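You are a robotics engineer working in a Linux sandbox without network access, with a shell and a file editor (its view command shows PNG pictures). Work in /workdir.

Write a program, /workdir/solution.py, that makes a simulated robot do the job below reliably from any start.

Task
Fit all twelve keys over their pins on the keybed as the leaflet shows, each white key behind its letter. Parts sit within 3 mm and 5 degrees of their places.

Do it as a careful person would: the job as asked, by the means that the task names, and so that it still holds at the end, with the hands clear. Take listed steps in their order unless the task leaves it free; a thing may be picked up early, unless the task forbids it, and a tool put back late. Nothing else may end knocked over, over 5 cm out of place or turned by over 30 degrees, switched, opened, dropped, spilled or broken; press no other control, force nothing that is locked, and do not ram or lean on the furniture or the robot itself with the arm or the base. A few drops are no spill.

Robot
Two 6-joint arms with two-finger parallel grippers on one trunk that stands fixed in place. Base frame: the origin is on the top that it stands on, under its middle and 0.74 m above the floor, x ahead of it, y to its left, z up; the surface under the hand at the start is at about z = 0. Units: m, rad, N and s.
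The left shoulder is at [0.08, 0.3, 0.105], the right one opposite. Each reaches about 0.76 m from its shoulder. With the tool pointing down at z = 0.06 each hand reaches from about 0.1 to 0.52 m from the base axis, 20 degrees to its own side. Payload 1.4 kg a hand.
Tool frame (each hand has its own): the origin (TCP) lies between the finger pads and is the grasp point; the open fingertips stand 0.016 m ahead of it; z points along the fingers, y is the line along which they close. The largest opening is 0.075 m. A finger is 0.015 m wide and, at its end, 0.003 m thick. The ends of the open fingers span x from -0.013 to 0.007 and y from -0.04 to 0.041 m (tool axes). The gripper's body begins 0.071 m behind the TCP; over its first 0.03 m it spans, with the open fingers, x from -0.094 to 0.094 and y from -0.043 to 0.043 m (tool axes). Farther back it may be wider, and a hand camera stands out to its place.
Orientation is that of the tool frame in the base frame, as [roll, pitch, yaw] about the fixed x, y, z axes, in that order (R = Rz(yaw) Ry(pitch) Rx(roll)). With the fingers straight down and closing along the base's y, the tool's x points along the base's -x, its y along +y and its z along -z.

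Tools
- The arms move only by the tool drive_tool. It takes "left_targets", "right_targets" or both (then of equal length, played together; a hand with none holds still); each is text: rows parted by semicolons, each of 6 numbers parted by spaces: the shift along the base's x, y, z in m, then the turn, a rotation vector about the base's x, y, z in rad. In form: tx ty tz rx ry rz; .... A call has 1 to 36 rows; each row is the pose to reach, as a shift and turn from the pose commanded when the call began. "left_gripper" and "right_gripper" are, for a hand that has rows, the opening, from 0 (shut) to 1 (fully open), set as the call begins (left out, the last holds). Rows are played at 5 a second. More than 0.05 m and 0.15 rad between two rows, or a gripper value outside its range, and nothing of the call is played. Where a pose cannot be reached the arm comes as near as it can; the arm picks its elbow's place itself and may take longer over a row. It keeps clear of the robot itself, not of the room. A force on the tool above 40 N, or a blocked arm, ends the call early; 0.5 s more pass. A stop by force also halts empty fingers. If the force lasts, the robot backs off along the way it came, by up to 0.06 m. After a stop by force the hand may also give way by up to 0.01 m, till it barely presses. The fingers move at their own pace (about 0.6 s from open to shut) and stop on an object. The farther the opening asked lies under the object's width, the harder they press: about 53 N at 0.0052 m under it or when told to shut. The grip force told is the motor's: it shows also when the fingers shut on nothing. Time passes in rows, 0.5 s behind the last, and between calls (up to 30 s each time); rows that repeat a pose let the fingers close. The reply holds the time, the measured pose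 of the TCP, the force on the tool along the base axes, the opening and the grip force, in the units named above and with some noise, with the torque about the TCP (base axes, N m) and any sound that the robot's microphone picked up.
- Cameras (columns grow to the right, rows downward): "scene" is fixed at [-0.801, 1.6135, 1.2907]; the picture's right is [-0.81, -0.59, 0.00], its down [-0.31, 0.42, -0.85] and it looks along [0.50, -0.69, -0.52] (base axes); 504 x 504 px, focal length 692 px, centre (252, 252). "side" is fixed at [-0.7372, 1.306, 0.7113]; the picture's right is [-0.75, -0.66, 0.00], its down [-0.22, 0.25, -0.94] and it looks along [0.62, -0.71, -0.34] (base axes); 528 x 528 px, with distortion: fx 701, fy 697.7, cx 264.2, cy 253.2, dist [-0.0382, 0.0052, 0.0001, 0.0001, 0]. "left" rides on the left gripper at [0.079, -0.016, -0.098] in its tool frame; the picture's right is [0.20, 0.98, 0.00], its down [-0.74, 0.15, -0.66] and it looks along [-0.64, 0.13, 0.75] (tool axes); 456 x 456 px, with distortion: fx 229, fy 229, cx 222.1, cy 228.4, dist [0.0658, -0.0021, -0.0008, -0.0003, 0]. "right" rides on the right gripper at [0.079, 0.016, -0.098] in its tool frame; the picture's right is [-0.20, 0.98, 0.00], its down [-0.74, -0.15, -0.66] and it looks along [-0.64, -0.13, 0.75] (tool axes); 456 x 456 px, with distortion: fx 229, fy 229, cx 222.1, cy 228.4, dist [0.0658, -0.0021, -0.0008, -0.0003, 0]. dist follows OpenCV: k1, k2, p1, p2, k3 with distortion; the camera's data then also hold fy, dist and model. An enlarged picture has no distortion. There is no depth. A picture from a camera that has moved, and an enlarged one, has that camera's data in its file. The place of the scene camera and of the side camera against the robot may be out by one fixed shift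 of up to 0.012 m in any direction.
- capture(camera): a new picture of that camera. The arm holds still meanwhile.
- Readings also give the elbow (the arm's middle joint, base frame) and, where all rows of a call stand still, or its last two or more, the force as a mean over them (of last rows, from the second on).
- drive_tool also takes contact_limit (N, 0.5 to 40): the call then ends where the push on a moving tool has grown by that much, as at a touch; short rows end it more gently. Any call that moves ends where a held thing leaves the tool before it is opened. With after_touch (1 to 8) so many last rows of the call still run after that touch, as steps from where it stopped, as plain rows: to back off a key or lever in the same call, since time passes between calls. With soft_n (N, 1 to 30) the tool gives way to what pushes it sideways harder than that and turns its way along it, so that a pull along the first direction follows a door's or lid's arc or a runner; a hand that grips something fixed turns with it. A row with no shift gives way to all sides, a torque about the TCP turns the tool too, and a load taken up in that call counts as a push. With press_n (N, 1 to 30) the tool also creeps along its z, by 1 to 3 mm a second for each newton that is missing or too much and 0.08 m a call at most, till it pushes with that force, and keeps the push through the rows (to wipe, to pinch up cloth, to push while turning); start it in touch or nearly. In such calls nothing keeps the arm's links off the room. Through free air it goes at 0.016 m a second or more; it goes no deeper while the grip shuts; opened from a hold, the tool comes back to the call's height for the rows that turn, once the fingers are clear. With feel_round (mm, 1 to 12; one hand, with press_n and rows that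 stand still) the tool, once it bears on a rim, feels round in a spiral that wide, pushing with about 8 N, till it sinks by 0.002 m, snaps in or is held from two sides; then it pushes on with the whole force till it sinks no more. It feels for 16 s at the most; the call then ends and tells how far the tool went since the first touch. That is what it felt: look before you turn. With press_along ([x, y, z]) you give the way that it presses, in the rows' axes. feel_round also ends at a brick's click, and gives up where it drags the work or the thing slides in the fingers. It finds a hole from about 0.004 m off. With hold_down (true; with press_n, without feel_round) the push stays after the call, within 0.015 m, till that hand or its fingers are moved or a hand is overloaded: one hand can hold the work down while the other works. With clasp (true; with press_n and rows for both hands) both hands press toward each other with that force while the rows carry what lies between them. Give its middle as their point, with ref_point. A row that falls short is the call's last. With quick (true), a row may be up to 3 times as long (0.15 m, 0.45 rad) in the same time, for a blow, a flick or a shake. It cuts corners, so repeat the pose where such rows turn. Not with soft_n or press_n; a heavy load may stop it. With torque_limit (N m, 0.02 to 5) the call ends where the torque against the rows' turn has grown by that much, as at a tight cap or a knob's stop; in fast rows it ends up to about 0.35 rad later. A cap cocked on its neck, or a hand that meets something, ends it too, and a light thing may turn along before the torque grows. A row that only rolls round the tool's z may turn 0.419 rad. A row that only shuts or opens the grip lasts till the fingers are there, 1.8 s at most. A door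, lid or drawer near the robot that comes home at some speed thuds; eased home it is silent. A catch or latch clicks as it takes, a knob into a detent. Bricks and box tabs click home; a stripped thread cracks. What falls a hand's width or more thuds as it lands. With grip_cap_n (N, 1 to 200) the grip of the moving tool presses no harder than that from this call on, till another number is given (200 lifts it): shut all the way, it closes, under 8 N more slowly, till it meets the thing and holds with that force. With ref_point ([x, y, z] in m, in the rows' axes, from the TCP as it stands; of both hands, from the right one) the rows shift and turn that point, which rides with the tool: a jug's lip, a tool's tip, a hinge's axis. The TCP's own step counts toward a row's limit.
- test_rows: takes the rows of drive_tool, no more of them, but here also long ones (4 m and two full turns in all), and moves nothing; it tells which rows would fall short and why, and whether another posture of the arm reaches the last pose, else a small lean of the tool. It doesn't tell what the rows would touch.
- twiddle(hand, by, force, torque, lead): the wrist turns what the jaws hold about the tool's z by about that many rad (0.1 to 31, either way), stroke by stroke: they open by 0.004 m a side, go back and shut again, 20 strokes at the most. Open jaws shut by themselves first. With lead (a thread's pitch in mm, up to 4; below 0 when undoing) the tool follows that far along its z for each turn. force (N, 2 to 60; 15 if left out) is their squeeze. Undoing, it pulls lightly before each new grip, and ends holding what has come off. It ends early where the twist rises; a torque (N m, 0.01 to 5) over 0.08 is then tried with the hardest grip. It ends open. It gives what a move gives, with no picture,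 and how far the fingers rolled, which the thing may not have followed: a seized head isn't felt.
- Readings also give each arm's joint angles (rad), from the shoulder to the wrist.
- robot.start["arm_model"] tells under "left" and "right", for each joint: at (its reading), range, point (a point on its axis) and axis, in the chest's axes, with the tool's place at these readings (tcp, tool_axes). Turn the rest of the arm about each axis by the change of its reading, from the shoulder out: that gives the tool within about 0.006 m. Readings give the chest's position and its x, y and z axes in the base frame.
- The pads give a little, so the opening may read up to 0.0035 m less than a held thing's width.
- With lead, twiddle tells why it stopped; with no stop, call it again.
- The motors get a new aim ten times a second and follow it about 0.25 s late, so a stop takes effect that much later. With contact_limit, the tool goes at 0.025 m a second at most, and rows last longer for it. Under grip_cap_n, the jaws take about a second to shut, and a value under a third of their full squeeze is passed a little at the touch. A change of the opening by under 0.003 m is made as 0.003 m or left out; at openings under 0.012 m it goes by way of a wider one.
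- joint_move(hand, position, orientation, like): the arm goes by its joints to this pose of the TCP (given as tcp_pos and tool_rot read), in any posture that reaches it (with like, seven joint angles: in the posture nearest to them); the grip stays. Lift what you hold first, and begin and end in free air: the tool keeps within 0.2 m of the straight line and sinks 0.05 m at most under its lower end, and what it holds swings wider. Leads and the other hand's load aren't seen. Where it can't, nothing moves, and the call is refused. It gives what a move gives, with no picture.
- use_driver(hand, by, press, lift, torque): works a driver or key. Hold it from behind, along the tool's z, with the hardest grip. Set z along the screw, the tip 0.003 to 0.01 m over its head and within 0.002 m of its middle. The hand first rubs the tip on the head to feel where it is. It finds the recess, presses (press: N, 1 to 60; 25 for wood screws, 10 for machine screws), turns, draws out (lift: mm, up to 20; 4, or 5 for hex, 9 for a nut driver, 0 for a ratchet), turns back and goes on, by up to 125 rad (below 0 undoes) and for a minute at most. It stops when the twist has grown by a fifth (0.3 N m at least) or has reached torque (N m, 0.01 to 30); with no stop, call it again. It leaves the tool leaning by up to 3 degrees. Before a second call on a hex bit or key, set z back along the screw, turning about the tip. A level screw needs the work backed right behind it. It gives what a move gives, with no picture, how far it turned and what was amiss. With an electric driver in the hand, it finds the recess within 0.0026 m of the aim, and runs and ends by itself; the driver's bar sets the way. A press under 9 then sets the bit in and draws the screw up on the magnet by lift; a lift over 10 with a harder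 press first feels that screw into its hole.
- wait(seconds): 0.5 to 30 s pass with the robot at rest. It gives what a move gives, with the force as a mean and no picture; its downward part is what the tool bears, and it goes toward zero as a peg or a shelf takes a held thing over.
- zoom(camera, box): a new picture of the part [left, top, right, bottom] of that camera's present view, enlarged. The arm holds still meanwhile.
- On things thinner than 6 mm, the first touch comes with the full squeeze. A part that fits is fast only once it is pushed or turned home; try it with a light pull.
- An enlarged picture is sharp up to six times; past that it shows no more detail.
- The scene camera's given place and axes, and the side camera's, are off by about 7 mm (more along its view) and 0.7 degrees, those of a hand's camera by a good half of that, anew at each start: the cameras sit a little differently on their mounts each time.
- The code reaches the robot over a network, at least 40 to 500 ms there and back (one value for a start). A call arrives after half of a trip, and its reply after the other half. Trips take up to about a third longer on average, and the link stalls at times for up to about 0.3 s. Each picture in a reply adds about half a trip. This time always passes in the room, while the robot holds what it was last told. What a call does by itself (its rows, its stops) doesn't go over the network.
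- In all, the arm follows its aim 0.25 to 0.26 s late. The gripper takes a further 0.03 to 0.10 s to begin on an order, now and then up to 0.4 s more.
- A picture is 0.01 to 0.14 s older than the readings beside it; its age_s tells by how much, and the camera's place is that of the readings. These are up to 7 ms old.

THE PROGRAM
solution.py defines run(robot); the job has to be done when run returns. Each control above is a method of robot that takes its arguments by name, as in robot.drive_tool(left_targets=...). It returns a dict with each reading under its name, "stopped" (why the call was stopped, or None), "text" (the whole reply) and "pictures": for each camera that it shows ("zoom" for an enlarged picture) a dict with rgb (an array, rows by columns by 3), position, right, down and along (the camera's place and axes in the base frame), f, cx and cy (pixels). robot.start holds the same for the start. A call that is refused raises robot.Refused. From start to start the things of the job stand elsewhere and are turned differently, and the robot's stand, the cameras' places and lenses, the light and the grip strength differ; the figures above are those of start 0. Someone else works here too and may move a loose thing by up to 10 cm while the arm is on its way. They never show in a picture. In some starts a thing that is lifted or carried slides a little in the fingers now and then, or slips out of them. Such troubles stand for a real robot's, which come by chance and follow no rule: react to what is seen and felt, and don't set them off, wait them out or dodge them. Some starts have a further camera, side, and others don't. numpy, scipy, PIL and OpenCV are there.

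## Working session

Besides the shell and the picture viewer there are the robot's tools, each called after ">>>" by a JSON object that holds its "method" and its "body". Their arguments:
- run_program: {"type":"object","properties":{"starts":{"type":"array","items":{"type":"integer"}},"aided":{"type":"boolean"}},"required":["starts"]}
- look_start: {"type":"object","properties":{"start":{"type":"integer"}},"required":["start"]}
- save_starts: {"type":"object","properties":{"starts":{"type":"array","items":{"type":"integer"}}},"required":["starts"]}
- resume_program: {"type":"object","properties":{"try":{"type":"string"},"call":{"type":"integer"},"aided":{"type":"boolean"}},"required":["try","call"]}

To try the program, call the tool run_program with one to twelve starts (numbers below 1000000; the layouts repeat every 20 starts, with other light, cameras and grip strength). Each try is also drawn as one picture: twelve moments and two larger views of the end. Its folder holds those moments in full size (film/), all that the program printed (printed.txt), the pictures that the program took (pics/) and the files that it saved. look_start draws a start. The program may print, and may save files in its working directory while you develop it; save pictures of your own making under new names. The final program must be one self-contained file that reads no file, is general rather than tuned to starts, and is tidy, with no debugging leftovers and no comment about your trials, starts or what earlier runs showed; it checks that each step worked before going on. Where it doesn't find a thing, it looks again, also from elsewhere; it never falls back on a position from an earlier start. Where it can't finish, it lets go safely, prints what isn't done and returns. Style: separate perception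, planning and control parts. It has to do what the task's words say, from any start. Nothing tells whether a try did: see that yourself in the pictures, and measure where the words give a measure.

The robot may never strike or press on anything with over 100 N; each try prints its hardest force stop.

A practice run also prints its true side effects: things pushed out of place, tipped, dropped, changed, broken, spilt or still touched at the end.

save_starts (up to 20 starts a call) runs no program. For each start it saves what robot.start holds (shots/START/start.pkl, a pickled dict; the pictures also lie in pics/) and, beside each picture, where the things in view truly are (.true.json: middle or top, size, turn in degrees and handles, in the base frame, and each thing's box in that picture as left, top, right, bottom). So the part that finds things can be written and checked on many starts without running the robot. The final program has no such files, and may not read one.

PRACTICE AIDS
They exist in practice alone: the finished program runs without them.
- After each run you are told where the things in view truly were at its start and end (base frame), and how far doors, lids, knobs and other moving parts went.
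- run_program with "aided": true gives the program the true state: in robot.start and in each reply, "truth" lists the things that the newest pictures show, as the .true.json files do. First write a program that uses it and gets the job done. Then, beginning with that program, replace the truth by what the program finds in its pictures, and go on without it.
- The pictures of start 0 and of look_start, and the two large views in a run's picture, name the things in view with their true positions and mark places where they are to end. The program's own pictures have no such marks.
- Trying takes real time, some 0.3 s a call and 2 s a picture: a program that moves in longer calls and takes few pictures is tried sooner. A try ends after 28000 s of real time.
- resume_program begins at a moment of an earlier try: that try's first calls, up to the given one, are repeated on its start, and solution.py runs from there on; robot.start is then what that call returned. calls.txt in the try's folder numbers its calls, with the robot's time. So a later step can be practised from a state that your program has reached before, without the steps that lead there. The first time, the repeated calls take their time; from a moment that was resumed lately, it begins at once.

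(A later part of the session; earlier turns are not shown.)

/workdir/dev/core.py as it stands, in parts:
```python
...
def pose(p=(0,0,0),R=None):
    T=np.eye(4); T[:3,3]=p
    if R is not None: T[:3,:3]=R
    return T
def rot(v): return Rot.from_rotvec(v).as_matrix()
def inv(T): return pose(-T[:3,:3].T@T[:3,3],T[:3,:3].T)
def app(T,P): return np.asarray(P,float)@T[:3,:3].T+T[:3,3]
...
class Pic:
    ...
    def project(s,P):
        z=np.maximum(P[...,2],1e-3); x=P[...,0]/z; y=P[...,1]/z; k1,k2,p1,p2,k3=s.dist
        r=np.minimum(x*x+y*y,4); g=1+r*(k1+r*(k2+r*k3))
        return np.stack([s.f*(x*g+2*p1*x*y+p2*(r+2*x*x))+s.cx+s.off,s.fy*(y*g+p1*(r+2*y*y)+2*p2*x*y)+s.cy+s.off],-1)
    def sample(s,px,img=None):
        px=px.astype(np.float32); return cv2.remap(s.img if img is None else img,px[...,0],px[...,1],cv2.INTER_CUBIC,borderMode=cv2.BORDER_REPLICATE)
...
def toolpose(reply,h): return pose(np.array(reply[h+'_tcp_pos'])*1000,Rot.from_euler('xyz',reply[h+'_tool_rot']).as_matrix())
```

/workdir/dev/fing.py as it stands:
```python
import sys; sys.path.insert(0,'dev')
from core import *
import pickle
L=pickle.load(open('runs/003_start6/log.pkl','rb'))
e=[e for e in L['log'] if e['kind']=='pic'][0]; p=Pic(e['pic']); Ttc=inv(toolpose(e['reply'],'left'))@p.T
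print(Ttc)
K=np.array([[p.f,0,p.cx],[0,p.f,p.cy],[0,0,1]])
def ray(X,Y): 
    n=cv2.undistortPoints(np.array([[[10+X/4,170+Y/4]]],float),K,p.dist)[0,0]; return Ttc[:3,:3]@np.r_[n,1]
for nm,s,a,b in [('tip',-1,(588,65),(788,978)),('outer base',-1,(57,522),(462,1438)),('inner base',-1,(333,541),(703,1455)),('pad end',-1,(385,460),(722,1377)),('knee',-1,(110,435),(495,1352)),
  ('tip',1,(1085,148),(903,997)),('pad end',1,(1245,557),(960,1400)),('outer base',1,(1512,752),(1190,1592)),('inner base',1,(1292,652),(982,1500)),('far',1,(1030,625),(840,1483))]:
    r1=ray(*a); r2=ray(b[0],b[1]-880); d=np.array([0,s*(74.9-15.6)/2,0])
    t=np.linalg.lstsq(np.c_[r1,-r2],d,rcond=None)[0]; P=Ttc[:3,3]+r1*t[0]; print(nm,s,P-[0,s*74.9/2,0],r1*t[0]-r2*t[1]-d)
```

>>> {"method": "run_program", "body": {"starts": [0,1,2,3,4,5,7,8]}}

```text
start 0: the program ran to its end; ended at 92 s after 58 calls; force stops 0; side effects: none; picture: runs/007_start0/film.png
truly, at the start (base frame, m): white piano key middle [0.385, 0.368, 0.022], turned -180.0 degrees; white piano key middle [0.33, -0.128, 0.022], turned 0.0 degrees; white piano key middle [0.22, 0.368, 0.022], turned -180.0 degrees; white piano key middle [0.44, -0.128, 0.022], turned 0.0 degrees; white piano key middle [0.495, 0.368, 0.022], turned -180.0 degrees; white piano key middle [0.33, 0.368, 0.022], turned -180.0 degrees; white piano key middle [0.275, -0.128, 0.022], turned 0.0 degrees; black piano key middle [0.275, 0.343, 0.028], turned -180.0 degrees; black piano key middle [0.44, 0.343, 0.028], turned -180.0 degrees; black piano key middle [0.22, -0.103, 0.028], turned 0.0 degrees; black piano key middle [0.385, -0.103, 0.028], turned 0.0 degrees; black piano key middle [0.495, -0.103, 0.028], turned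 0.0 degrees; keybed frame middle [0.382, 0.12, 0.03], turned -90.0 degrees; keybed kit board middle [0.345, 0.12, 0.006], turned -90.0 degrees; keybed leaflet middle [0.636, 0.131, 0.133], turned -89.0 degrees; address label middle [0.32, -0.61, 0.075], turned -90.0 degrees
truly, at the end (base frame, m): white piano key middle [0.385, 0.368, 0.022], turned -180.0 degrees; white piano key middle [0.33, -0.128, 0.022], turned 0.0 degrees; white piano key middle [0.22, 0.368, 0.022], turned -180.0 degrees; white piano key middle [0.44, -0.128, 0.022], turned 0.0 degrees; white piano key middle [0.495, 0.368, 0.022], turned -180.0 degrees; white piano key middle [0.33, 0.368, 0.022], turned -180.0 degrees; white piano key middle [0.275, -0.128, 0.022], turned 0.0 degrees; black piano key middle [0.275, 0.343, 0.028], turned -180.0 degrees; black piano key middle [0.44, 0.343, 0.028], turned -180.0 degrees; black piano key middle [0.22, -0.103, 0.028], turned 0.0 degrees; black piano key middle [0.385, -0.103, 0.028], turned 0.0 degrees; black piano key middle [0.495, -0.103, 0.028], turned 0.0 degrees; keybed frame middle [0.382, 0.12, 0.03], turned -90.0 degrees; keybed kit board middle [0.345, 0.12, 0.006], turned -90.0 degrees; keybed leaflet middle [0.636, 0.131, 0.133], turned -89.0 degrees; address label middle [0.32, -0.61, 0.075], turned -90.0 degrees

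start 1: the program ran to its end; ended at 85 s after 58 calls; force stops 0; side effects: none; picture: runs/007_start1/film.png
truly, at the start (base frame, m): white piano key middle [0.385, 0.318, 0.022], turned -180.0 degrees; white piano key middle [0.33, -0.178, 0.022], turned 0.0 degrees; white piano key middle [0.22, 0.318, 0.022], turned -180.0 degrees; white piano key middle [0.44, -0.178, 0.022], turned 0.0 degrees; white piano key middle [0.495, 0.318, 0.022], turned -180.0 degrees; white piano key middle [0.33, 0.318, 0.022], turned -180.0 degrees; white piano key middle [0.275, -0.178, 0.022], turned 0.0 degrees; black piano key middle [0.275, 0.293, 0.028], turned -180.0 degrees; black piano key middle [0.44, 0.293, 0.028], turned -180.0 degrees; black piano key middle [0.22, -0.153, 0.028], turned 0.0 degrees; black piano key middle [0.385, -0.153, 0.028], turned 0.0 degrees; black piano key middle [0.495, -0.153, 0.028], turned 0.0 degrees; keybed frame middle [0.382, 0.07, 0.03], turned -90.0 degrees; keybed kit board middle [0.345, 0.07, 0.006], turned -90.0 degrees; keybed leaflet middle [0.63, 0.098, 0.133], turned -90.0 degrees; address label middle [0.32, -0.66, 0.075], turned -90.0 degrees
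truly, at the end (base frame, m): white piano key middle [0.385, 0.318, 0.022], turned -180.0 degrees; white piano key middle [0.33, -0.178, 0.022], turned 0.0 degrees; white piano key middle [0.22, 0.318, 0.022], turned -180.0 degrees; white piano key middle [0.44, -0.178, 0.022], turned 0.0 degrees; white piano key middle [0.495, 0.318, 0.022], turned -180.0 degrees; white piano key middle [0.33, 0.318, 0.022], turned -180.0 degrees; white piano key middle [0.275, -0.178, 0.022], turned 0.0 degrees; black piano key middle [0.275, 0.293, 0.028], turned -180.0 degrees; black piano key middle [0.44, 0.293, 0.028], turned -180.0 degrees; black piano key middle [0.22, -0.153, 0.028], turned 0.0 degrees; black piano key middle [0.385, -0.153, 0.028], turned 0.0 degrees; black piano key middle [0.495, -0.153, 0.028], turned 0.0 degrees; keybed frame middle [0.382, 0.07, 0.03], turned -90.0 degrees; keybed kit board middle [0.345, 0.07, 0.006], turned -90.0 degrees; keybed leaflet middle [0.63, 0.098, 0.133], turned -90.0 degrees; address label middle [0.32, -0.66, 0.075], turned -90.0 degrees

start 2: the program ran to its end; ended at 78 s after 58 calls; force stops 0; side effects: none; picture: runs/007_start2/film.png
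truly, at the start (base frame, m): white piano key middle [0.385, 0.318, 0.022], turned -180.0 degrees; white piano key middle [0.33, -0.178, 0.022], turned 0.0 degrees; white piano key middle [0.22, 0.318, 0.022], turned -180.0 degrees; white piano key middle [0.44, -0.178, 0.022], turned 0.0 degrees; white piano key middle [0.495, 0.318, 0.022], turned -180.0 degrees; white piano key middle [0.33, 0.318, 0.022], turned -180.0 degrees; white piano key middle [0.275, -0.178, 0.022], turned 0.0 degrees; black piano key middle [0.275, 0.293, 0.028], turned -180.0 degrees; black piano key middle [0.44, 0.293, 0.028], turned -180.0 degrees; black piano key middle [0.22, -0.153, 0.028], turned 0.0 degrees; black piano key middle [0.385, -0.153, 0.028], turned 0.0 degrees; black piano key middle [0.495, -0.153, 0.028], turned 0.0 degrees; keybed frame middle [0.382, 0.07, 0.03], turned -90.0 degrees; keybed kit board middle [0.345, 0.07, 0.006], turned -90.0 degrees; keybed leaflet middle [0.63, 0.07, 0.133], turned -90.0 degrees; address label middle [0.32, -0.66, 0.075], turned -90.0 degrees
truly, at the end (base frame, m): white piano key middle [0.385, 0.318, 0.022], turned -180.0 degrees; white piano key middle [0.33, -0.178, 0.022], turned 0.0 degrees; white piano key middle [0.22, 0.318, 0.022], turned -180.0 degrees; white piano key middle [0.44, -0.178, 0.022], turned 0.0 degrees; white piano key middle [0.495, 0.318, 0.022], turned -180.0 degrees; white piano key middle [0.33, 0.318, 0.022], turned -180.0 degrees; white piano key middle [0.275, -0.178, 0.022], turned 0.0 degrees; black piano key middle [0.275, 0.293, 0.028], turned -180.0 degrees; black piano key middle [0.44, 0.293, 0.028], turned -180.0 degrees; black piano key middle [0.22, -0.153, 0.028], turned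 0.0 degrees; black piano key middle [0.385, -0.153, 0.028], turned 0.0 degrees; black piano key middle [0.495, -0.153, 0.028], turned 0.0 degrees; keybed frame middle [0.382, 0.07, 0.03], turned -90.0 degrees; keybed kit board middle [0.345, 0.07, 0.006], turned -90.0 degrees; keybed leaflet middle [0.63, 0.07, 0.133], turned -90.0 degrees; address label middle [0.32, -0.66, 0.075], turned -90.0 degrees

start 3: the program ran to its end; ended at 69 s after 58 calls; force stops 0; side effects: none; picture: runs/007_start3/film.png
truly, at the start (base frame, m): white piano key middle [0.385, 0.318, 0.022], turned -180.0 degrees; white piano key middle [0.33, -0.178, 0.022], turned 0.0 degrees; white piano key middle [0.22, 0.318, 0.022], turned -180.0 degrees; white piano key middle [0.44, -0.178, 0.022], turned 0.0 degrees; white piano key middle [0.495, 0.318, 0.022], turned -180.0 degrees; white piano key middle [0.33, 0.318, 0.022], turned -180.0 degrees; white piano key middle [0.275, -0.178, 0.022], turned 0.0 degrees; black piano key middle [0.275, 0.293, 0.028], turned -180.0 degrees; black piano key middle [0.44, 0.293, 0.028], turned -180.0 degrees; black piano key middle [0.22, -0.153, 0.028], turned 0.0 degrees; black piano key middle [0.385, -0.153, 0.028], turned 0.0 degrees; black piano key middle [0.495, -0.153, 0.028], turned 0.0 degrees; keybed frame middle [0.382, 0.07, 0.03], turned -90.0 degrees; keybed kit board middle [0.345, 0.07, 0.006], turned -90.0 degrees; keybed leaflet middle [0.63, 0.07, 0.133], turned -90.0 degrees; address label middle [0.32, -0.66, 0.075], turned -90.0 degrees
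truly, at the end (base frame, m): white piano key middle [0.385, 0.318, 0.022], turned -180.0 degrees; white piano key middle [0.33, -0.178, 0.022], turned 0.0 degrees; white piano key middle [0.22, 0.318, 0.022], turned -180.0 degrees; white piano key middle [0.44, -0.178, 0.022], turned 0.0 degrees; white piano key middle [0.495, 0.318, 0.022], turned -180.0 degrees; white piano key middle [0.33, 0.318, 0.022], turned -180.0 degrees; white piano key middle [0.275, -0.178, 0.022], turned 0.0 degrees; black piano key middle [0.275, 0.293, 0.028], turned -180.0 degrees; black piano key middle [0.44, 0.293, 0.028], turned -180.0 degrees; black piano key middle [0.22, -0.153, 0.028], turned 0.0 degrees; black piano key middle [0.385, -0.153, 0.028], turned 0.0 degrees; black piano key middle [0.495, -0.153, 0.028], turned 0.0 degrees; keybed frame middle [0.382, 0.07, 0.03], turned -90.0 degrees; keybed kit board middle [0.345, 0.07, 0.006], turned -90.0 degrees; keybed leaflet middle [0.63, 0.07, 0.133], turned -90.0 degrees; address label middle [0.32, -0.66, 0.075], turned -90.0 degrees

start 4: the program ran to its end; ended at 69 s after 58 calls; force stops 0; side effects: none; picture: runs/007_start4/film.png
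truly, at the start (base frame, m): white piano key middle [0.385, 0.318, 0.022], turned -180.0 degrees; white piano key middle [0.33, -0.178, 0.022], turned 0.0 degrees; white piano key middle [0.22, 0.318, 0.022], turned -180.0 degrees; white piano key middle [0.44, -0.178, 0.022], turned 0.0 degrees; white piano key middle [0.495, 0.318, 0.022], turned -180.0 degrees; white piano key middle [0.33, 0.318, 0.022], turned -180.0 degrees; white piano key middle [0.275, -0.178, 0.022], turned 0.0 degrees; black piano key middle [0.275, 0.293, 0.028], turned -180.0 degrees; black piano key middle [0.44, 0.293, 0.028], turned -180.0 degrees; black piano key middle [0.22, -0.153, 0.028], turned 0.0 degrees; black piano key middle [0.385, -0.153, 0.028], turned 0.0 degrees; black piano key middle [0.495, -0.153, 0.028], turned 0.0 degrees; keybed frame middle [0.382, 0.07, 0.03], turned -90.0 degrees; keybed kit board middle [0.345, 0.07, 0.006], turned -90.0 degrees; keybed leaflet middle [0.63, 0.07, 0.133], turned -90.0 degrees; address label middle [0.32, -0.66, 0.075], turned -90.0 degrees
truly, at the end (base frame, m): white piano key middle [0.385, 0.318, 0.022], turned -180.0 degrees; white piano key middle [0.33, -0.178, 0.022], turned 0.0 degrees; white piano key middle [0.22, 0.318, 0.022], turned -180.0 degrees; white piano key middle [0.44, -0.178, 0.022], turned 0.0 degrees; white piano key middle [0.495, 0.318, 0.022], turned -180.0 degrees; white piano key middle [0.33, 0.318, 0.022], turned -180.0 degrees; white piano key middle [0.275, -0.178, 0.022], turned 0.0 degrees; black piano key middle [0.275, 0.293, 0.028], turned -180.0 degrees; black piano key middle [0.44, 0.293, 0.028], turned -180.0 degrees; black piano key middle [0.22, -0.153, 0.028], turned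 0.0 degrees; black piano key middle [0.385, -0.153, 0.028], turned 0.0 degrees; black piano key middle [0.495, -0.153, 0.028], turned 0.0 degrees; keybed frame middle [0.382, 0.07, 0.03], turned -90.0 degrees; keybed kit board middle [0.345, 0.07, 0.006], turned -90.0 degrees; keybed leaflet middle [0.63, 0.07, 0.133], turned -90.0 degrees; address label middle [0.32, -0.66, 0.075], turned -90.0 degrees

start 5: the program ran to its end; ended at 70 s after 58 calls; force stops 0; side effects: none; picture: runs/007_start5/film.png
truly, at the start (base frame, m): white piano key middle [0.385, 0.318, 0.022], turned -180.0 degrees; white piano key middle [0.33, -0.178, 0.022], turned 0.0 degrees; white piano key middle [0.22, 0.318, 0.022], turned -180.0 degrees; white piano key middle [0.44, -0.178, 0.022], turned 0.0 degrees; white piano key middle [0.495, 0.318, 0.022], turned -180.0 degrees; white piano key middle [0.33, 0.318, 0.022], turned -180.0 degrees; white piano key middle [0.275, -0.178, 0.022], turned 0.0 degrees; black piano key middle [0.275, 0.293, 0.028], turned -180.0 degrees; black piano key middle [0.44, 0.293, 0.028], turned -180.0 degrees; black piano key middle [0.22, -0.153, 0.028], turned 0.0 degrees; black piano key middle [0.385, -0.153, 0.028], turned 0.0 degrees; black piano key middle [0.495, -0.153, 0.028], turned 0.0 degrees; keybed frame middle [0.382, 0.07, 0.03], turned -90.0 degrees; keybed kit board middle [0.345, 0.07, 0.006], turned -90.0 degrees; keybed leaflet middle [0.63, 0.07, 0.133], turned -90.0 degrees; address label middle [0.32, -0.66, 0.075], turned -90.0 degrees
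truly, at the end (base frame, m): white piano key middle [0.385, 0.318, 0.022], turned -180.0 degrees; white piano key middle [0.33, -0.178, 0.022], turned 0.0 degrees; white piano key middle [0.22, 0.318, 0.022], turned -180.0 degrees; white piano key middle [0.44, -0.178, 0.022], turned 0.0 degrees; white piano key middle [0.495, 0.318, 0.022], turned -180.0 degrees; white piano key middle [0.33, 0.318, 0.022], turned -180.0 degrees; white piano key middle [0.275, -0.178, 0.022], turned 0.0 degrees; black piano key middle [0.275, 0.293, 0.028], turned -180.0 degrees; black piano key middle [0.44, 0.293, 0.028], turned -180.0 degrees; black piano key middle [0.22, -0.153, 0.028], turned 0.0 degrees; black piano key middle [0.385, -0.153, 0.028], turned 0.0 degrees; black piano key middle [0.495, -0.153, 0.028], turned 0.0 degrees; keybed frame middle [0.382, 0.07, 0.03], turned -90.0 degrees; keybed kit board middle [0.345, 0.07, 0.006], turned -90.0 degrees; keybed leaflet middle [0.63, 0.07, 0.133], turned -90.0 degrees; address label middle [0.32, -0.66, 0.075], turned -90.0 degrees

start 7: the program ran to its end; ended at 68 s after 58 calls; force stops 0; side effects: none; picture: runs/007_start7/film.png
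truly, at the start (base frame, m): white piano key middle [0.385, 0.318, 0.022], turned -180.0 degrees; white piano key middle [0.33, -0.178, 0.022], turned 0.0 degrees; white piano key middle [0.22, 0.318, 0.022], turned -180.0 degrees; white piano key middle [0.44, -0.178, 0.022], turned 0.0 degrees; white piano key middle [0.495, 0.318, 0.022], turned -180.0 degrees; white piano key middle [0.33, 0.318, 0.022], turned -180.0 degrees; white piano key middle [0.275, -0.178, 0.022], turned 0.0 degrees; black piano key middle [0.275, 0.293, 0.028], turned -180.0 degrees; black piano key middle [0.44, 0.293, 0.028], turned -180.0 degrees; black piano key middle [0.22, -0.153, 0.028], turned 0.0 degrees; black piano key middle [0.385, -0.153, 0.028], turned 0.0 degrees; black piano key middle [0.495, -0.153, 0.028], turned 0.0 degrees; keybed frame middle [0.382, 0.07, 0.03], turned -90.0 degrees; keybed kit board middle [0.345, 0.07, 0.006], turned -90.0 degrees; keybed leaflet middle [0.63, 0.07, 0.133], turned -90.0 degrees; address label middle [0.32, -0.66, 0.075], turned -90.0 degrees
truly, at the end (base frame, m): white piano key middle [0.385, 0.318, 0.022], turned -180.0 degrees; white piano key middle [0.33, -0.178, 0.022], turned 0.0 degrees; white piano key middle [0.22, 0.318, 0.022], turned -180.0 degrees; white piano key middle [0.44, -0.178, 0.022], turned 0.0 degrees; white piano key middle [0.495, 0.318, 0.022], turned -180.0 degrees; white piano key middle [0.33, 0.318, 0.022], turned -180.0 degrees; white piano key middle [0.275, -0.178, 0.022], turned 0.0 degrees; black piano key middle [0.275, 0.293, 0.028], turned -180.0 degrees; black piano key middle [0.44, 0.293, 0.028], turned -180.0 degrees; black piano key middle [0.22, -0.153, 0.028], turned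 0.0 degrees; black piano key middle [0.385, -0.153, 0.028], turned 0.0 degrees; black piano key middle [0.495, -0.153, 0.028], turned 0.0 degrees; keybed frame middle [0.382, 0.07, 0.03], turned -90.0 degrees; keybed kit board middle [0.345, 0.07, 0.006], turned -90.0 degrees; keybed leaflet middle [0.63, 0.07, 0.133], turned -90.0 degrees; address label middle [0.32, -0.66, 0.075], turned -90.0 degrees

start 8: the program ran to its end; ended at 66 s after 58 calls; force stops 0; side effects: none; picture: runs/007_start8/film.png
truly, at the start (base frame, m): white piano key middle [0.385, 0.318, 0.022], turned -180.0 degrees; white piano key middle [0.33, -0.178, 0.022], turned 0.0 degrees; white piano key middle [0.22, 0.318, 0.022], turned -180.0 degrees; white piano key middle [0.44, -0.178, 0.022], turned 0.0 degrees; white piano key middle [0.495, 0.318, 0.022], turned -180.0 degrees; white piano key middle [0.33, 0.318, 0.022], turned -180.0 degrees; white piano key middle [0.275, -0.178, 0.022], turned 0.0 degrees; black piano key middle [0.275, 0.293, 0.028], turned -180.0 degrees; black piano key middle [0.44, 0.293, 0.028], turned -180.0 degrees; black piano key middle [0.22, -0.153, 0.028], turned 0.0 degrees; black piano key middle [0.385, -0.153, 0.028], turned 0.0 degrees; black piano key middle [0.495, -0.153, 0.028], turned 0.0 degrees; keybed frame middle [0.382, 0.07, 0.03], turned -90.0 degrees; keybed kit board middle [0.345, 0.07, 0.006], turned -90.0 degrees; keybed leaflet middle [0.63, 0.07, 0.133], turned -90.0 degrees; address label middle [0.32, -0.66, 0.075], turned -90.0 degrees
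truly, at the end (base frame, m): white piano key middle [0.385, 0.318, 0.022], turned -180.0 degrees; white piano key middle [0.33, -0.178, 0.022], turned 0.0 degrees; white piano key middle [0.22, 0.318, 0.022], turned -180.0 degrees; white piano key middle [0.44, -0.178, 0.022], turned 0.0 degrees; white piano key middle [0.495, 0.318, 0.022], turned -180.0 degrees; white piano key middle [0.33, 0.318, 0.022], turned -180.0 degrees; white piano key middle [0.275, -0.178, 0.022], turned 0.0 degrees; black piano key middle [0.275, 0.293, 0.028], turned -180.0 degrees; black piano key middle [0.44, 0.293, 0.028], turned -180.0 degrees; black piano key middle [0.22, -0.153, 0.028], turned 0.0 degrees; black piano key middle [0.385, -0.153, 0.028], turned 0.0 degrees; black piano key middle [0.495, -0.153, 0.028], turned 0.0 degrees; keybed frame middle [0.382, 0.07, 0.03], turned -90.0 degrees; keybed kit board middle [0.345, 0.07, 0.006], turned -90.0 degrees; keybed leaflet middle [0.63, 0.07, 0.133], turned -90.0 degrees; address label middle [0.32, -0.66, 0.075], turned -90.0 degrees
```

```bash
cd /workdir; python - <<'E'
import pickle,cv2,numpy as np
rows=[]
for s,tags in ((0,('bed0','in1','in3','fing')),(1,('bed1','in2','fw1','fing')),(2,('bed0','in3','fw0','fing')),(3,('bed2','in2','in0','fing'))):
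  L=pickle.load(open(f'runs/007_start{s}/log.pkl','rb')); r=[]
  for i,t in enumerate(tags):
    e=[e for e in L['log'] if e['kind']=='pic' and e['tag']==t and e['cam']==('left','right')[(s+i)%2]][0]
    im=np.ascontiguousarray(np.asarray(e['pic']['rgb'])[:,:,::-1]); cv2.putText(im,f"{s} {e['cam']} {t}",(5,440),0,.6,(0,255,255),2); r.append(im)
  rows.append(np.hstack(r))
cv2.imwrite('pics/m.png',np.vstack(rows))
E
```

```text
(no output)
```

View /workdir/pics/m.png

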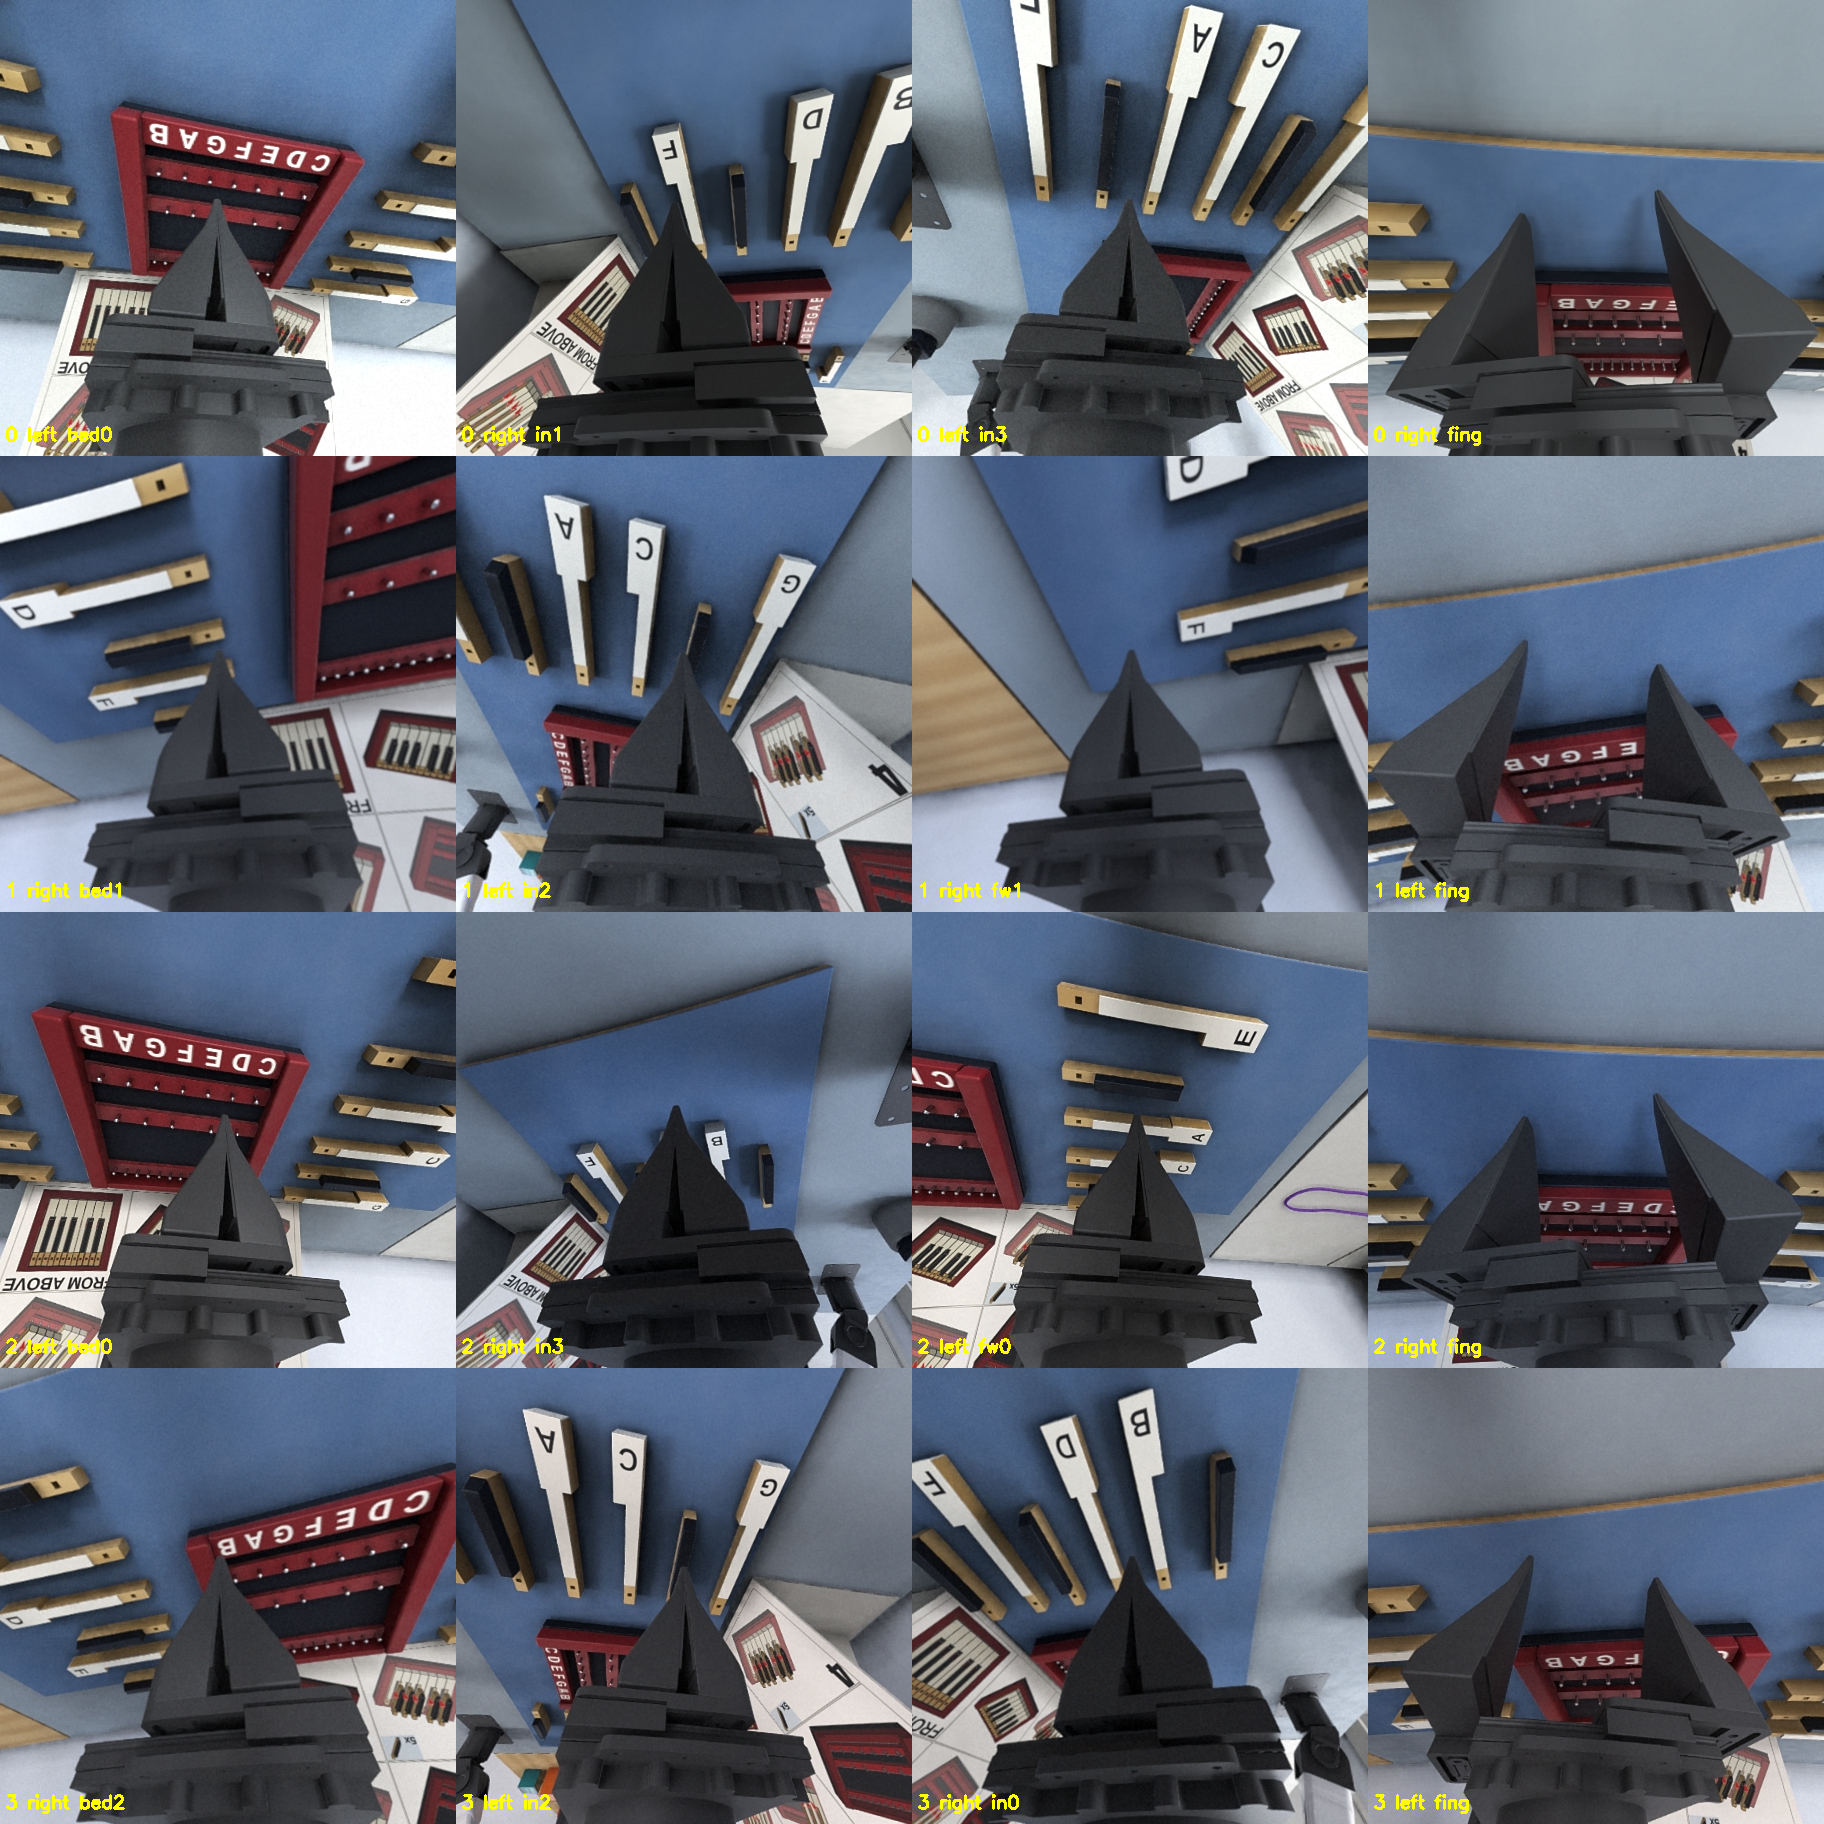

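```bash
cd /workdir; python - <<'E'
import pickle,cv2,numpy as np
L=pickle.load(open(f'runs/007_start2/log.pkl','rb'))
es=[e for e in L['log'] if e['kind']=='pic' and e['tag']=='fing' and e['cam']=='right']
ims=[]
for e in (es[0],es[2]):
    print(e['reply']['right_opening'])
    im=np.asarray(e['pic']['rgb'])[170:370,0:456,::-1]; im=(255*(im/255.)**.55).astype(np.uint8)
    ims.append(cv2.resize(im,None,fx=4,fy=4,interpolation=cv2.INTER_CUBIC))
cv2.imwrite('pics/m.png',np.vstack(ims))
E
python dev/fing.py
```

```text
0.0749
0.023
[[  0.2   -0.74  -0.64  78.  ]
 [  0.98   0.15   0.13 -16.2 ]
 [ -0.    -0.66   0.75 -98.52]
 [  0.     0.     0.     1.  ]]
tip -1 [ 1.32 -1.93 20.18] [-0.32  0.   -0.21]
outer base -1 [  0.91 -25.6  -56.85] [0.17 0.   0.32]
inner base -1 [  2.53  -5.55 -57.59] [0.05 0.   0.09]
pad end -1 [  2.05  -4.72 -49.49] [0.09 0.   0.14]
knee -1 [  3.77 -24.74 -50.68] [0.01 0.   0.01]
tip 1 [ 1.89  0.43 20.39] [ 0.04 -0.    0.02]
pad end 1 [  1.68   2.92 -49.06] [-0.05 -0.   -0.08]
outer base 1 [  1.93  21.64 -64.84] [-0.02 -0.   -0.05]
inner base 1 [  1.89   3.98 -58.39] [ 0.17 -0.    0.34]
far 1 [-51.77   1.58 -30.77] [-0.1  -0.   -0.19]
```

View /workdir/pics/m.png

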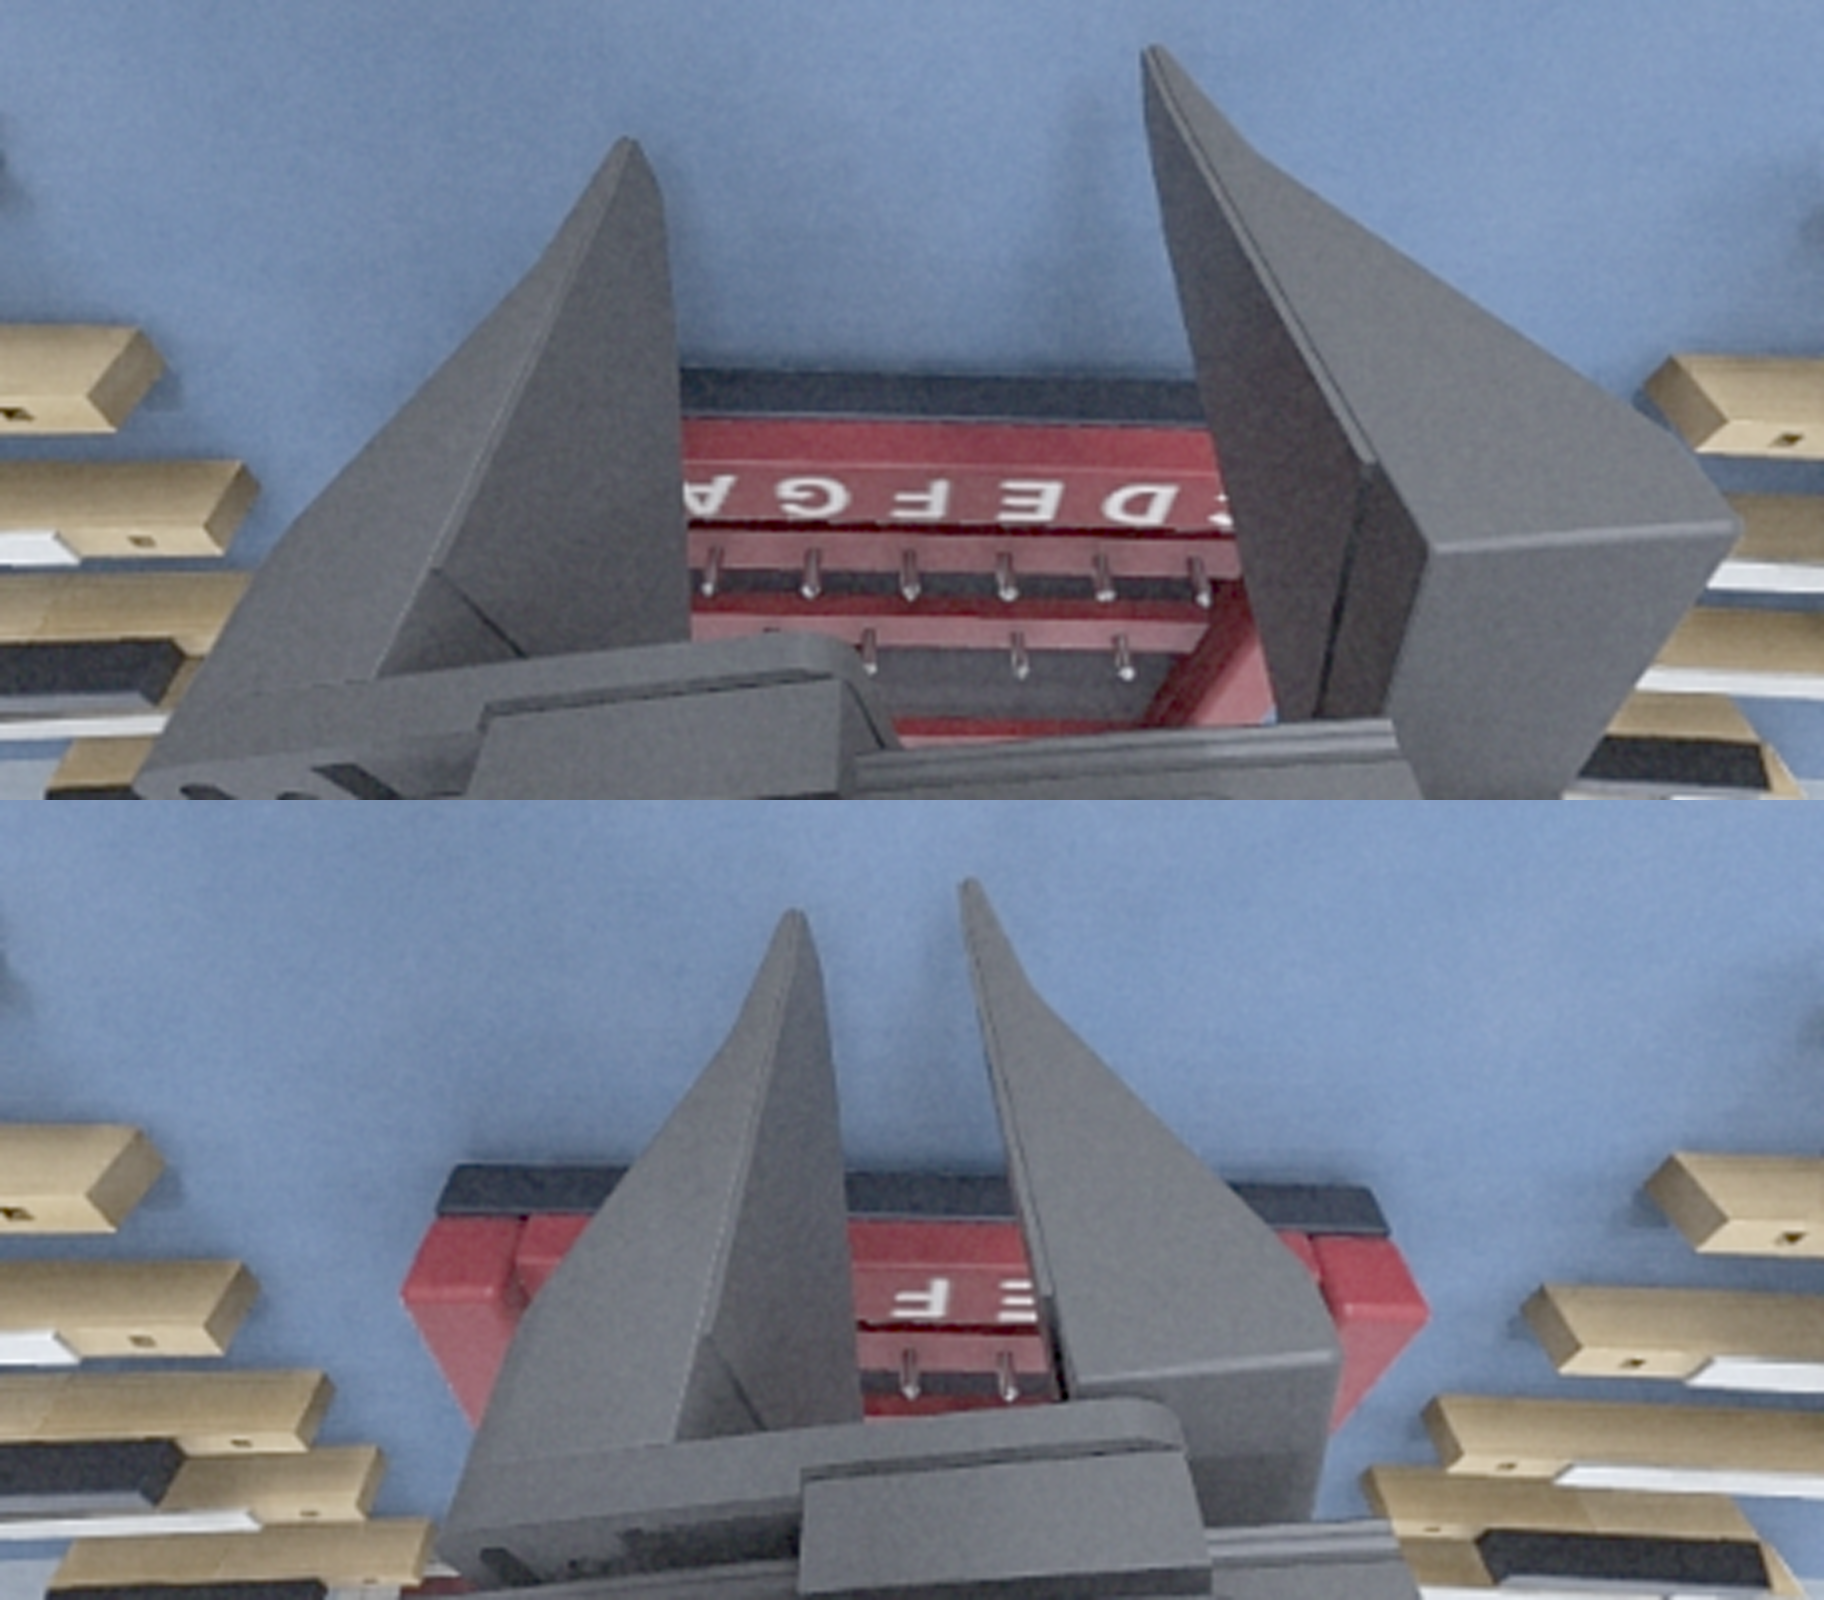

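```bash
cd /workdir; cat > dev/fing2.py <<'E'
import sys; sys.path.insert(0,'dev')
from core import *
import pickle
from scipy.optimize import least_squares
V=[]
for s in (0,1,2,3,4,5,7,8):
    L=pickle.load(open(f'runs/007_start{s}/log.pkl','rb'))
    for h in('left','right'):
        es=[e for e in L['log'] if e['kind']=='pic' and e['tag']=='fing' and e['cam']==h]
        ps=[(Pic(e['pic']),e['reply'][h+'_opening']*1000) for e in es]
        M=inv(toolpose(es[0]['reply'],h))@ps[0][0].T
        V.append(dict(s=s,h=h,ps=ps,M=M,x=np.zeros(6)))
# outline: outer knee, outer bend, outer tip, inner tip, far bend, far ; near-inner base
X0=np.array([[4,24,-48],[4,5.5,-3],[3.5,2.5,16],[3.5,0,16],[-10,0,13],[-50,0,-35],[4,2,-50.]])
SEG=[(0,1,20),(1,2,10),(2,3,1),(3,4,5),(4,5,16)]
def pts(X,op,o):
    P=[];T=[];S=[]
    for sg in(1,-1):
        Y=(X+[0,op/2,0])*[1,sg,1]
        segs=SEG if sg*(Y[3,1]-o[1])>6 else SEG[:3]
        for a,b,n in segs:
            t=((np.arange(n)+.5)/n*.8+.1)[:,None]*(.6 if a==4 else 1); P.append(Y[a]+t*(Y[b]-Y[a])); T.append(np.tile(Y[b]-Y[a],(n,1))); S+=[sg]*n
    return np.vstack(P),np.vstack(T),np.array(S)
def cam(v,x): return pose(v['M'][:3,3]+x[:3],rot(np.radians(x[3:]))@v['M'][:3,:3])
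def obs(p,op,v,X,rng):
    P,T,S=pts(X,op,v['M'][:3,3]); C=inv(cam(v,v['x'])); px=p.project(app(C,P)); t=p.project(app(C,P+.01*T))-px; t/=np.linalg.norm(t,axis=1)[:,None]
    n=t[:,::-1]*[-1,1]*S[:,None]; s=np.arange(-rng-4,rng+4.01,.5)
    prof=p.sample(px[:,None]+s[None,:,None]*n[:,None]); g=prof@np.array([-.3,.2,.9])
    ks=np.arange(-6,7)*.5; ker=ks*np.exp(-ks**2/2); ker/=ker[ks>0].sum(); G=cv2.filter2D(g.astype(np.float32),-1,ker[None].astype(np.float32))
    sc=G*np.exp(-.5*(s/rng)**2); sc[:,:8]=0; sc[:,-8:]=0
    j=sc.argmax(1).clip(6,len(s)-7); r=np.arange(len(j)); a,b,c=G[r,j-1],G[r,j],G[r,j+1]
    out=prof[r,j+6]; ok=(b>=a)&(b>=c)&(b>8)&(out[:,2]>1.35*out[:,0])
    return ok,px+(s[j]+.25*(a-c)/np.minimum(a-2*b+c,-1e-6))[:,None]*n,n
def res(v,x,X):
    C=inv(cam(v,x)); return np.concatenate([((p.project(app(C,pts(X,op,v['M'][:3,3])[0]))-q)*n).sum(1)[ok] for (p,op),(ok,q,n) in zip(v['ps'],v['o'])])
X=X0.copy(); sig=np.array([3,3,3,.25,.25,.25])
for rng in (16,10,6,4,3,2,2,2):
    for v in V: v['o']=[obs(p,op,v,X,rng) for p,op in v['ps']]
    if rng>=6:
        for v in V: v['x']=least_squares(lambda x:np.r_[res(v,x,X),x/sig*2],v['x'],loss='soft_l1',f_scale=2).x
        continue
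    def f(z):
        X=z[:21].reshape(-1,3); return np.concatenate([res(v,z[21+6*i:][:6],X) for i,v in enumerate(V)]+[(X-X0).ravel()*.1,(z[21:].reshape(-1,6)/sig).ravel()*1.5])
    z=np.r_[X.ravel(),np.ravel([v['x'] for v in V])]
    for it in range(2):
        r=f(z); J=np.stack([(f(z+1e-3*e)-r)/1e-3 for e in np.eye(len(z))],1); w=1/(1+(r/(rng/5))**2); w[-len(z):]=1
        z=z-np.linalg.solve(J.T@(J*w[:,None]),J.T@(w*r))
    X=z[:21].reshape(-1,3)
    for i,v in enumerate(V): v['x']=z[21+6*i:][:6]
    print(rng,np.median(abs(r)),X.ravel())
for v in V: print(v['s'],v['h'],v['x'],v['M'][:3,3],[ (round(float(np.median(abs(r))),2)) for r in [res(v,v['x'],X)]])
ims=[]
for v in V[4:6]:
  for (p,op),(ok,q,n) in list(zip(v['ps'],v['o']))[::2]:
    im=cv2.resize(p.rgb[170:330,:,::-1],None,fx=3,fy=3,interpolation=cv2.INTER_CUBIC)
    for a,k in zip(p.project(app(inv(cam(v,v['x'])),pts(X,op,v['M'][:3,3])[0])),ok): cv2.circle(im,tuple((((a-[0,170]+.5)*3-.5)*16).astype(int)),24,(0,255,0) if k else (0,0,255),-1,cv2.LINE_AA,4)
    ims.append(im)
cv2.imwrite('pics/m.png',np.vstack(ims))
E
time python dev/fing2.py
```

```text
Traceback (most recent call last):
  File "/workdir/dev/fing2.py", line 46, in <module>
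    r=f(z); J=np.stack([(f(z+1e-3*e)-r)/1e-3 for e in np.eye(len(z))],1); w=1/(1+(r/(rng/5))**2); w[-len(z):]=1
  File "/workdir/dev/fing2.py", line 43, in f
    X=z[:21].reshape(-1,3); return np.concatenate([res(v,z[21+6*i:][:6],X) for i,v in enumerate(V)]+[(X-X0).ravel()*.1,(z[21:].reshape(-1,6)/sig).ravel()*1.5])
                                                   ~~~^^^^^^^^^^^^^^^^^^^^
  File "/workdir/dev/fing2.py", line 35, in res
    C=inv(cam(v,x)); return np.concatenate([((p.project(app(C,pts(X,op,v['M'][:3,3])[0]))-q)*n).sum(1)[ok] for (p,op),(ok,q,n) in zip(v['ps'],v['o'])])
                                              ~~~~~~~~~~~~~~~~~~~~~~~~~~~~~~~~~~~~~~~~~~~^~
ValueError: operands could not be broadcast together with shapes (104,2) (83,2) 

real	0m5.066s
user	0m4.867s
sys	0m0.335s
```

```bash
cd /workdir; sed -i 's/segs=SEG if sg\*(Y\[3,1\]-o\[1\])>6 else SEG\[:3\]/segs=SEG if op\/2-sg*o[1]>10 else SEG[:3]/' dev/fing2.py; time python dev/fing2.py
```

```text
4 0.16696217846819295 [  5.82  18.05 -35.72   5.65   7.4  -11.17   5.41   3.11  14.46   5.52   0.15  16.91  -6.64  -0.17  14.17 -60.44   2.04 -39.03   4.     2.   -50.  ]
3 0.114413776981203 [  5.76  20.99 -43.16   5.52   7.69 -11.55   5.34   2.94  15.55   5.58   0.16  16.29  -6.18  -0.21  14.67 -52.43   2.05 -30.19   4.     2.   -50.  ]
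2 0.1020607509557887 [  5.67  21.51 -44.55   5.55   7.69 -11.6    5.34   2.78  16.51   5.01   0.12  16.1   -5.97  -0.17  14.89 -53.41   1.83 -31.8    4.     2.   -50.  ]
2 0.09997895972515451 [  5.61  22.42 -46.67   5.56   7.69 -11.6    5.33   3.07  14.96   5.88   0.15  16.24  -5.85  -0.16  14.95 -53.33   1.78 -31.5    4.     2.   -50.  ]
2 0.10160822089952365 [  5.59  22.92 -47.87   5.56   7.69 -11.62   5.32   2.99  15.43   5.75   0.12  16.11  -5.85  -0.14  15.   -53.32   1.73 -31.66   4.     2.   -50.  ]
0 left [ 4.95  2.02 -4.36 -0.14  0.05 -0.13] [ 79.03 -15.57 -98.84] [0.11]
0 right [-1.27  0.92  5.69  0.28 -0.06 -0.04] [ 78.97  16.66 -97.43] [0.1]
1 left [-3.08 -1.43  3.69 -0.08 -0.08 -0.01] [ 79.26 -16.35 -98.47] [0.09]
1 right [-1.53  0.42 -2.35 -0.07  0.12  0.08] [ 78.73  15.99 -97.67] [0.11]
2 left [ 5.7  -2.5  -3.24 -0.17 -0.02  0.08] [ 78.98 -16.25 -98.41] [0.1]
2 right [-2.46 -0.33 -1.29  0.1   0.03 -0.1 ] [ 78.88  16.3  -97.63] [0.1]
3 left [ 2.92 -3.12 -2.96  0.13  0.01  0.13] [ 78.15 -15.94 -98.22] [0.1]
3 right [-7.31 -2.    1.29  0.01 -0.08 -0.04] [ 78.78  16.71 -97.09] [0.08]
4 left [-4.37 -1.45  1.34 -0.08 -0.11  0.21] [ 78.86 -16.43 -98.2 ] [0.11]
4 right [ 2.19  2.42  5.21  0.29  0.01 -0.1 ] [ 78.81  15.85 -97.74] [0.16]
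5 left [-0.64  0.52  1.72 -0.12 -0.02  0.06] [ 78.67 -17.02 -98.58] [0.08]
5 right [-1.72 -1.11  0.39 -0.31  0.    0.18] [ 78.5   16.   -97.46] [0.14]
7 left [ 1.44  2.    2.13  0.33  0.1  -0.12] [ 78.22 -17.05 -98.47] [0.16]
7 right [ 5.12 -1.64 -5.61 -0.06 -0.02  0.02] [ 78.39  16.29 -97.61] [0.09]
8 left [ 3.89 -3.09 -4.66  0.04  0.08 -0.06] [ 78.61 -15.72 -98.6 ] [0.08]
8 right [-4.14  1.14  3.15 -0.14 -0.02 -0.01] [ 78.86  16.62 -97.66] [0.08]
real	0m20.250s
user	0m21.148s
sys	0m0.232s
```

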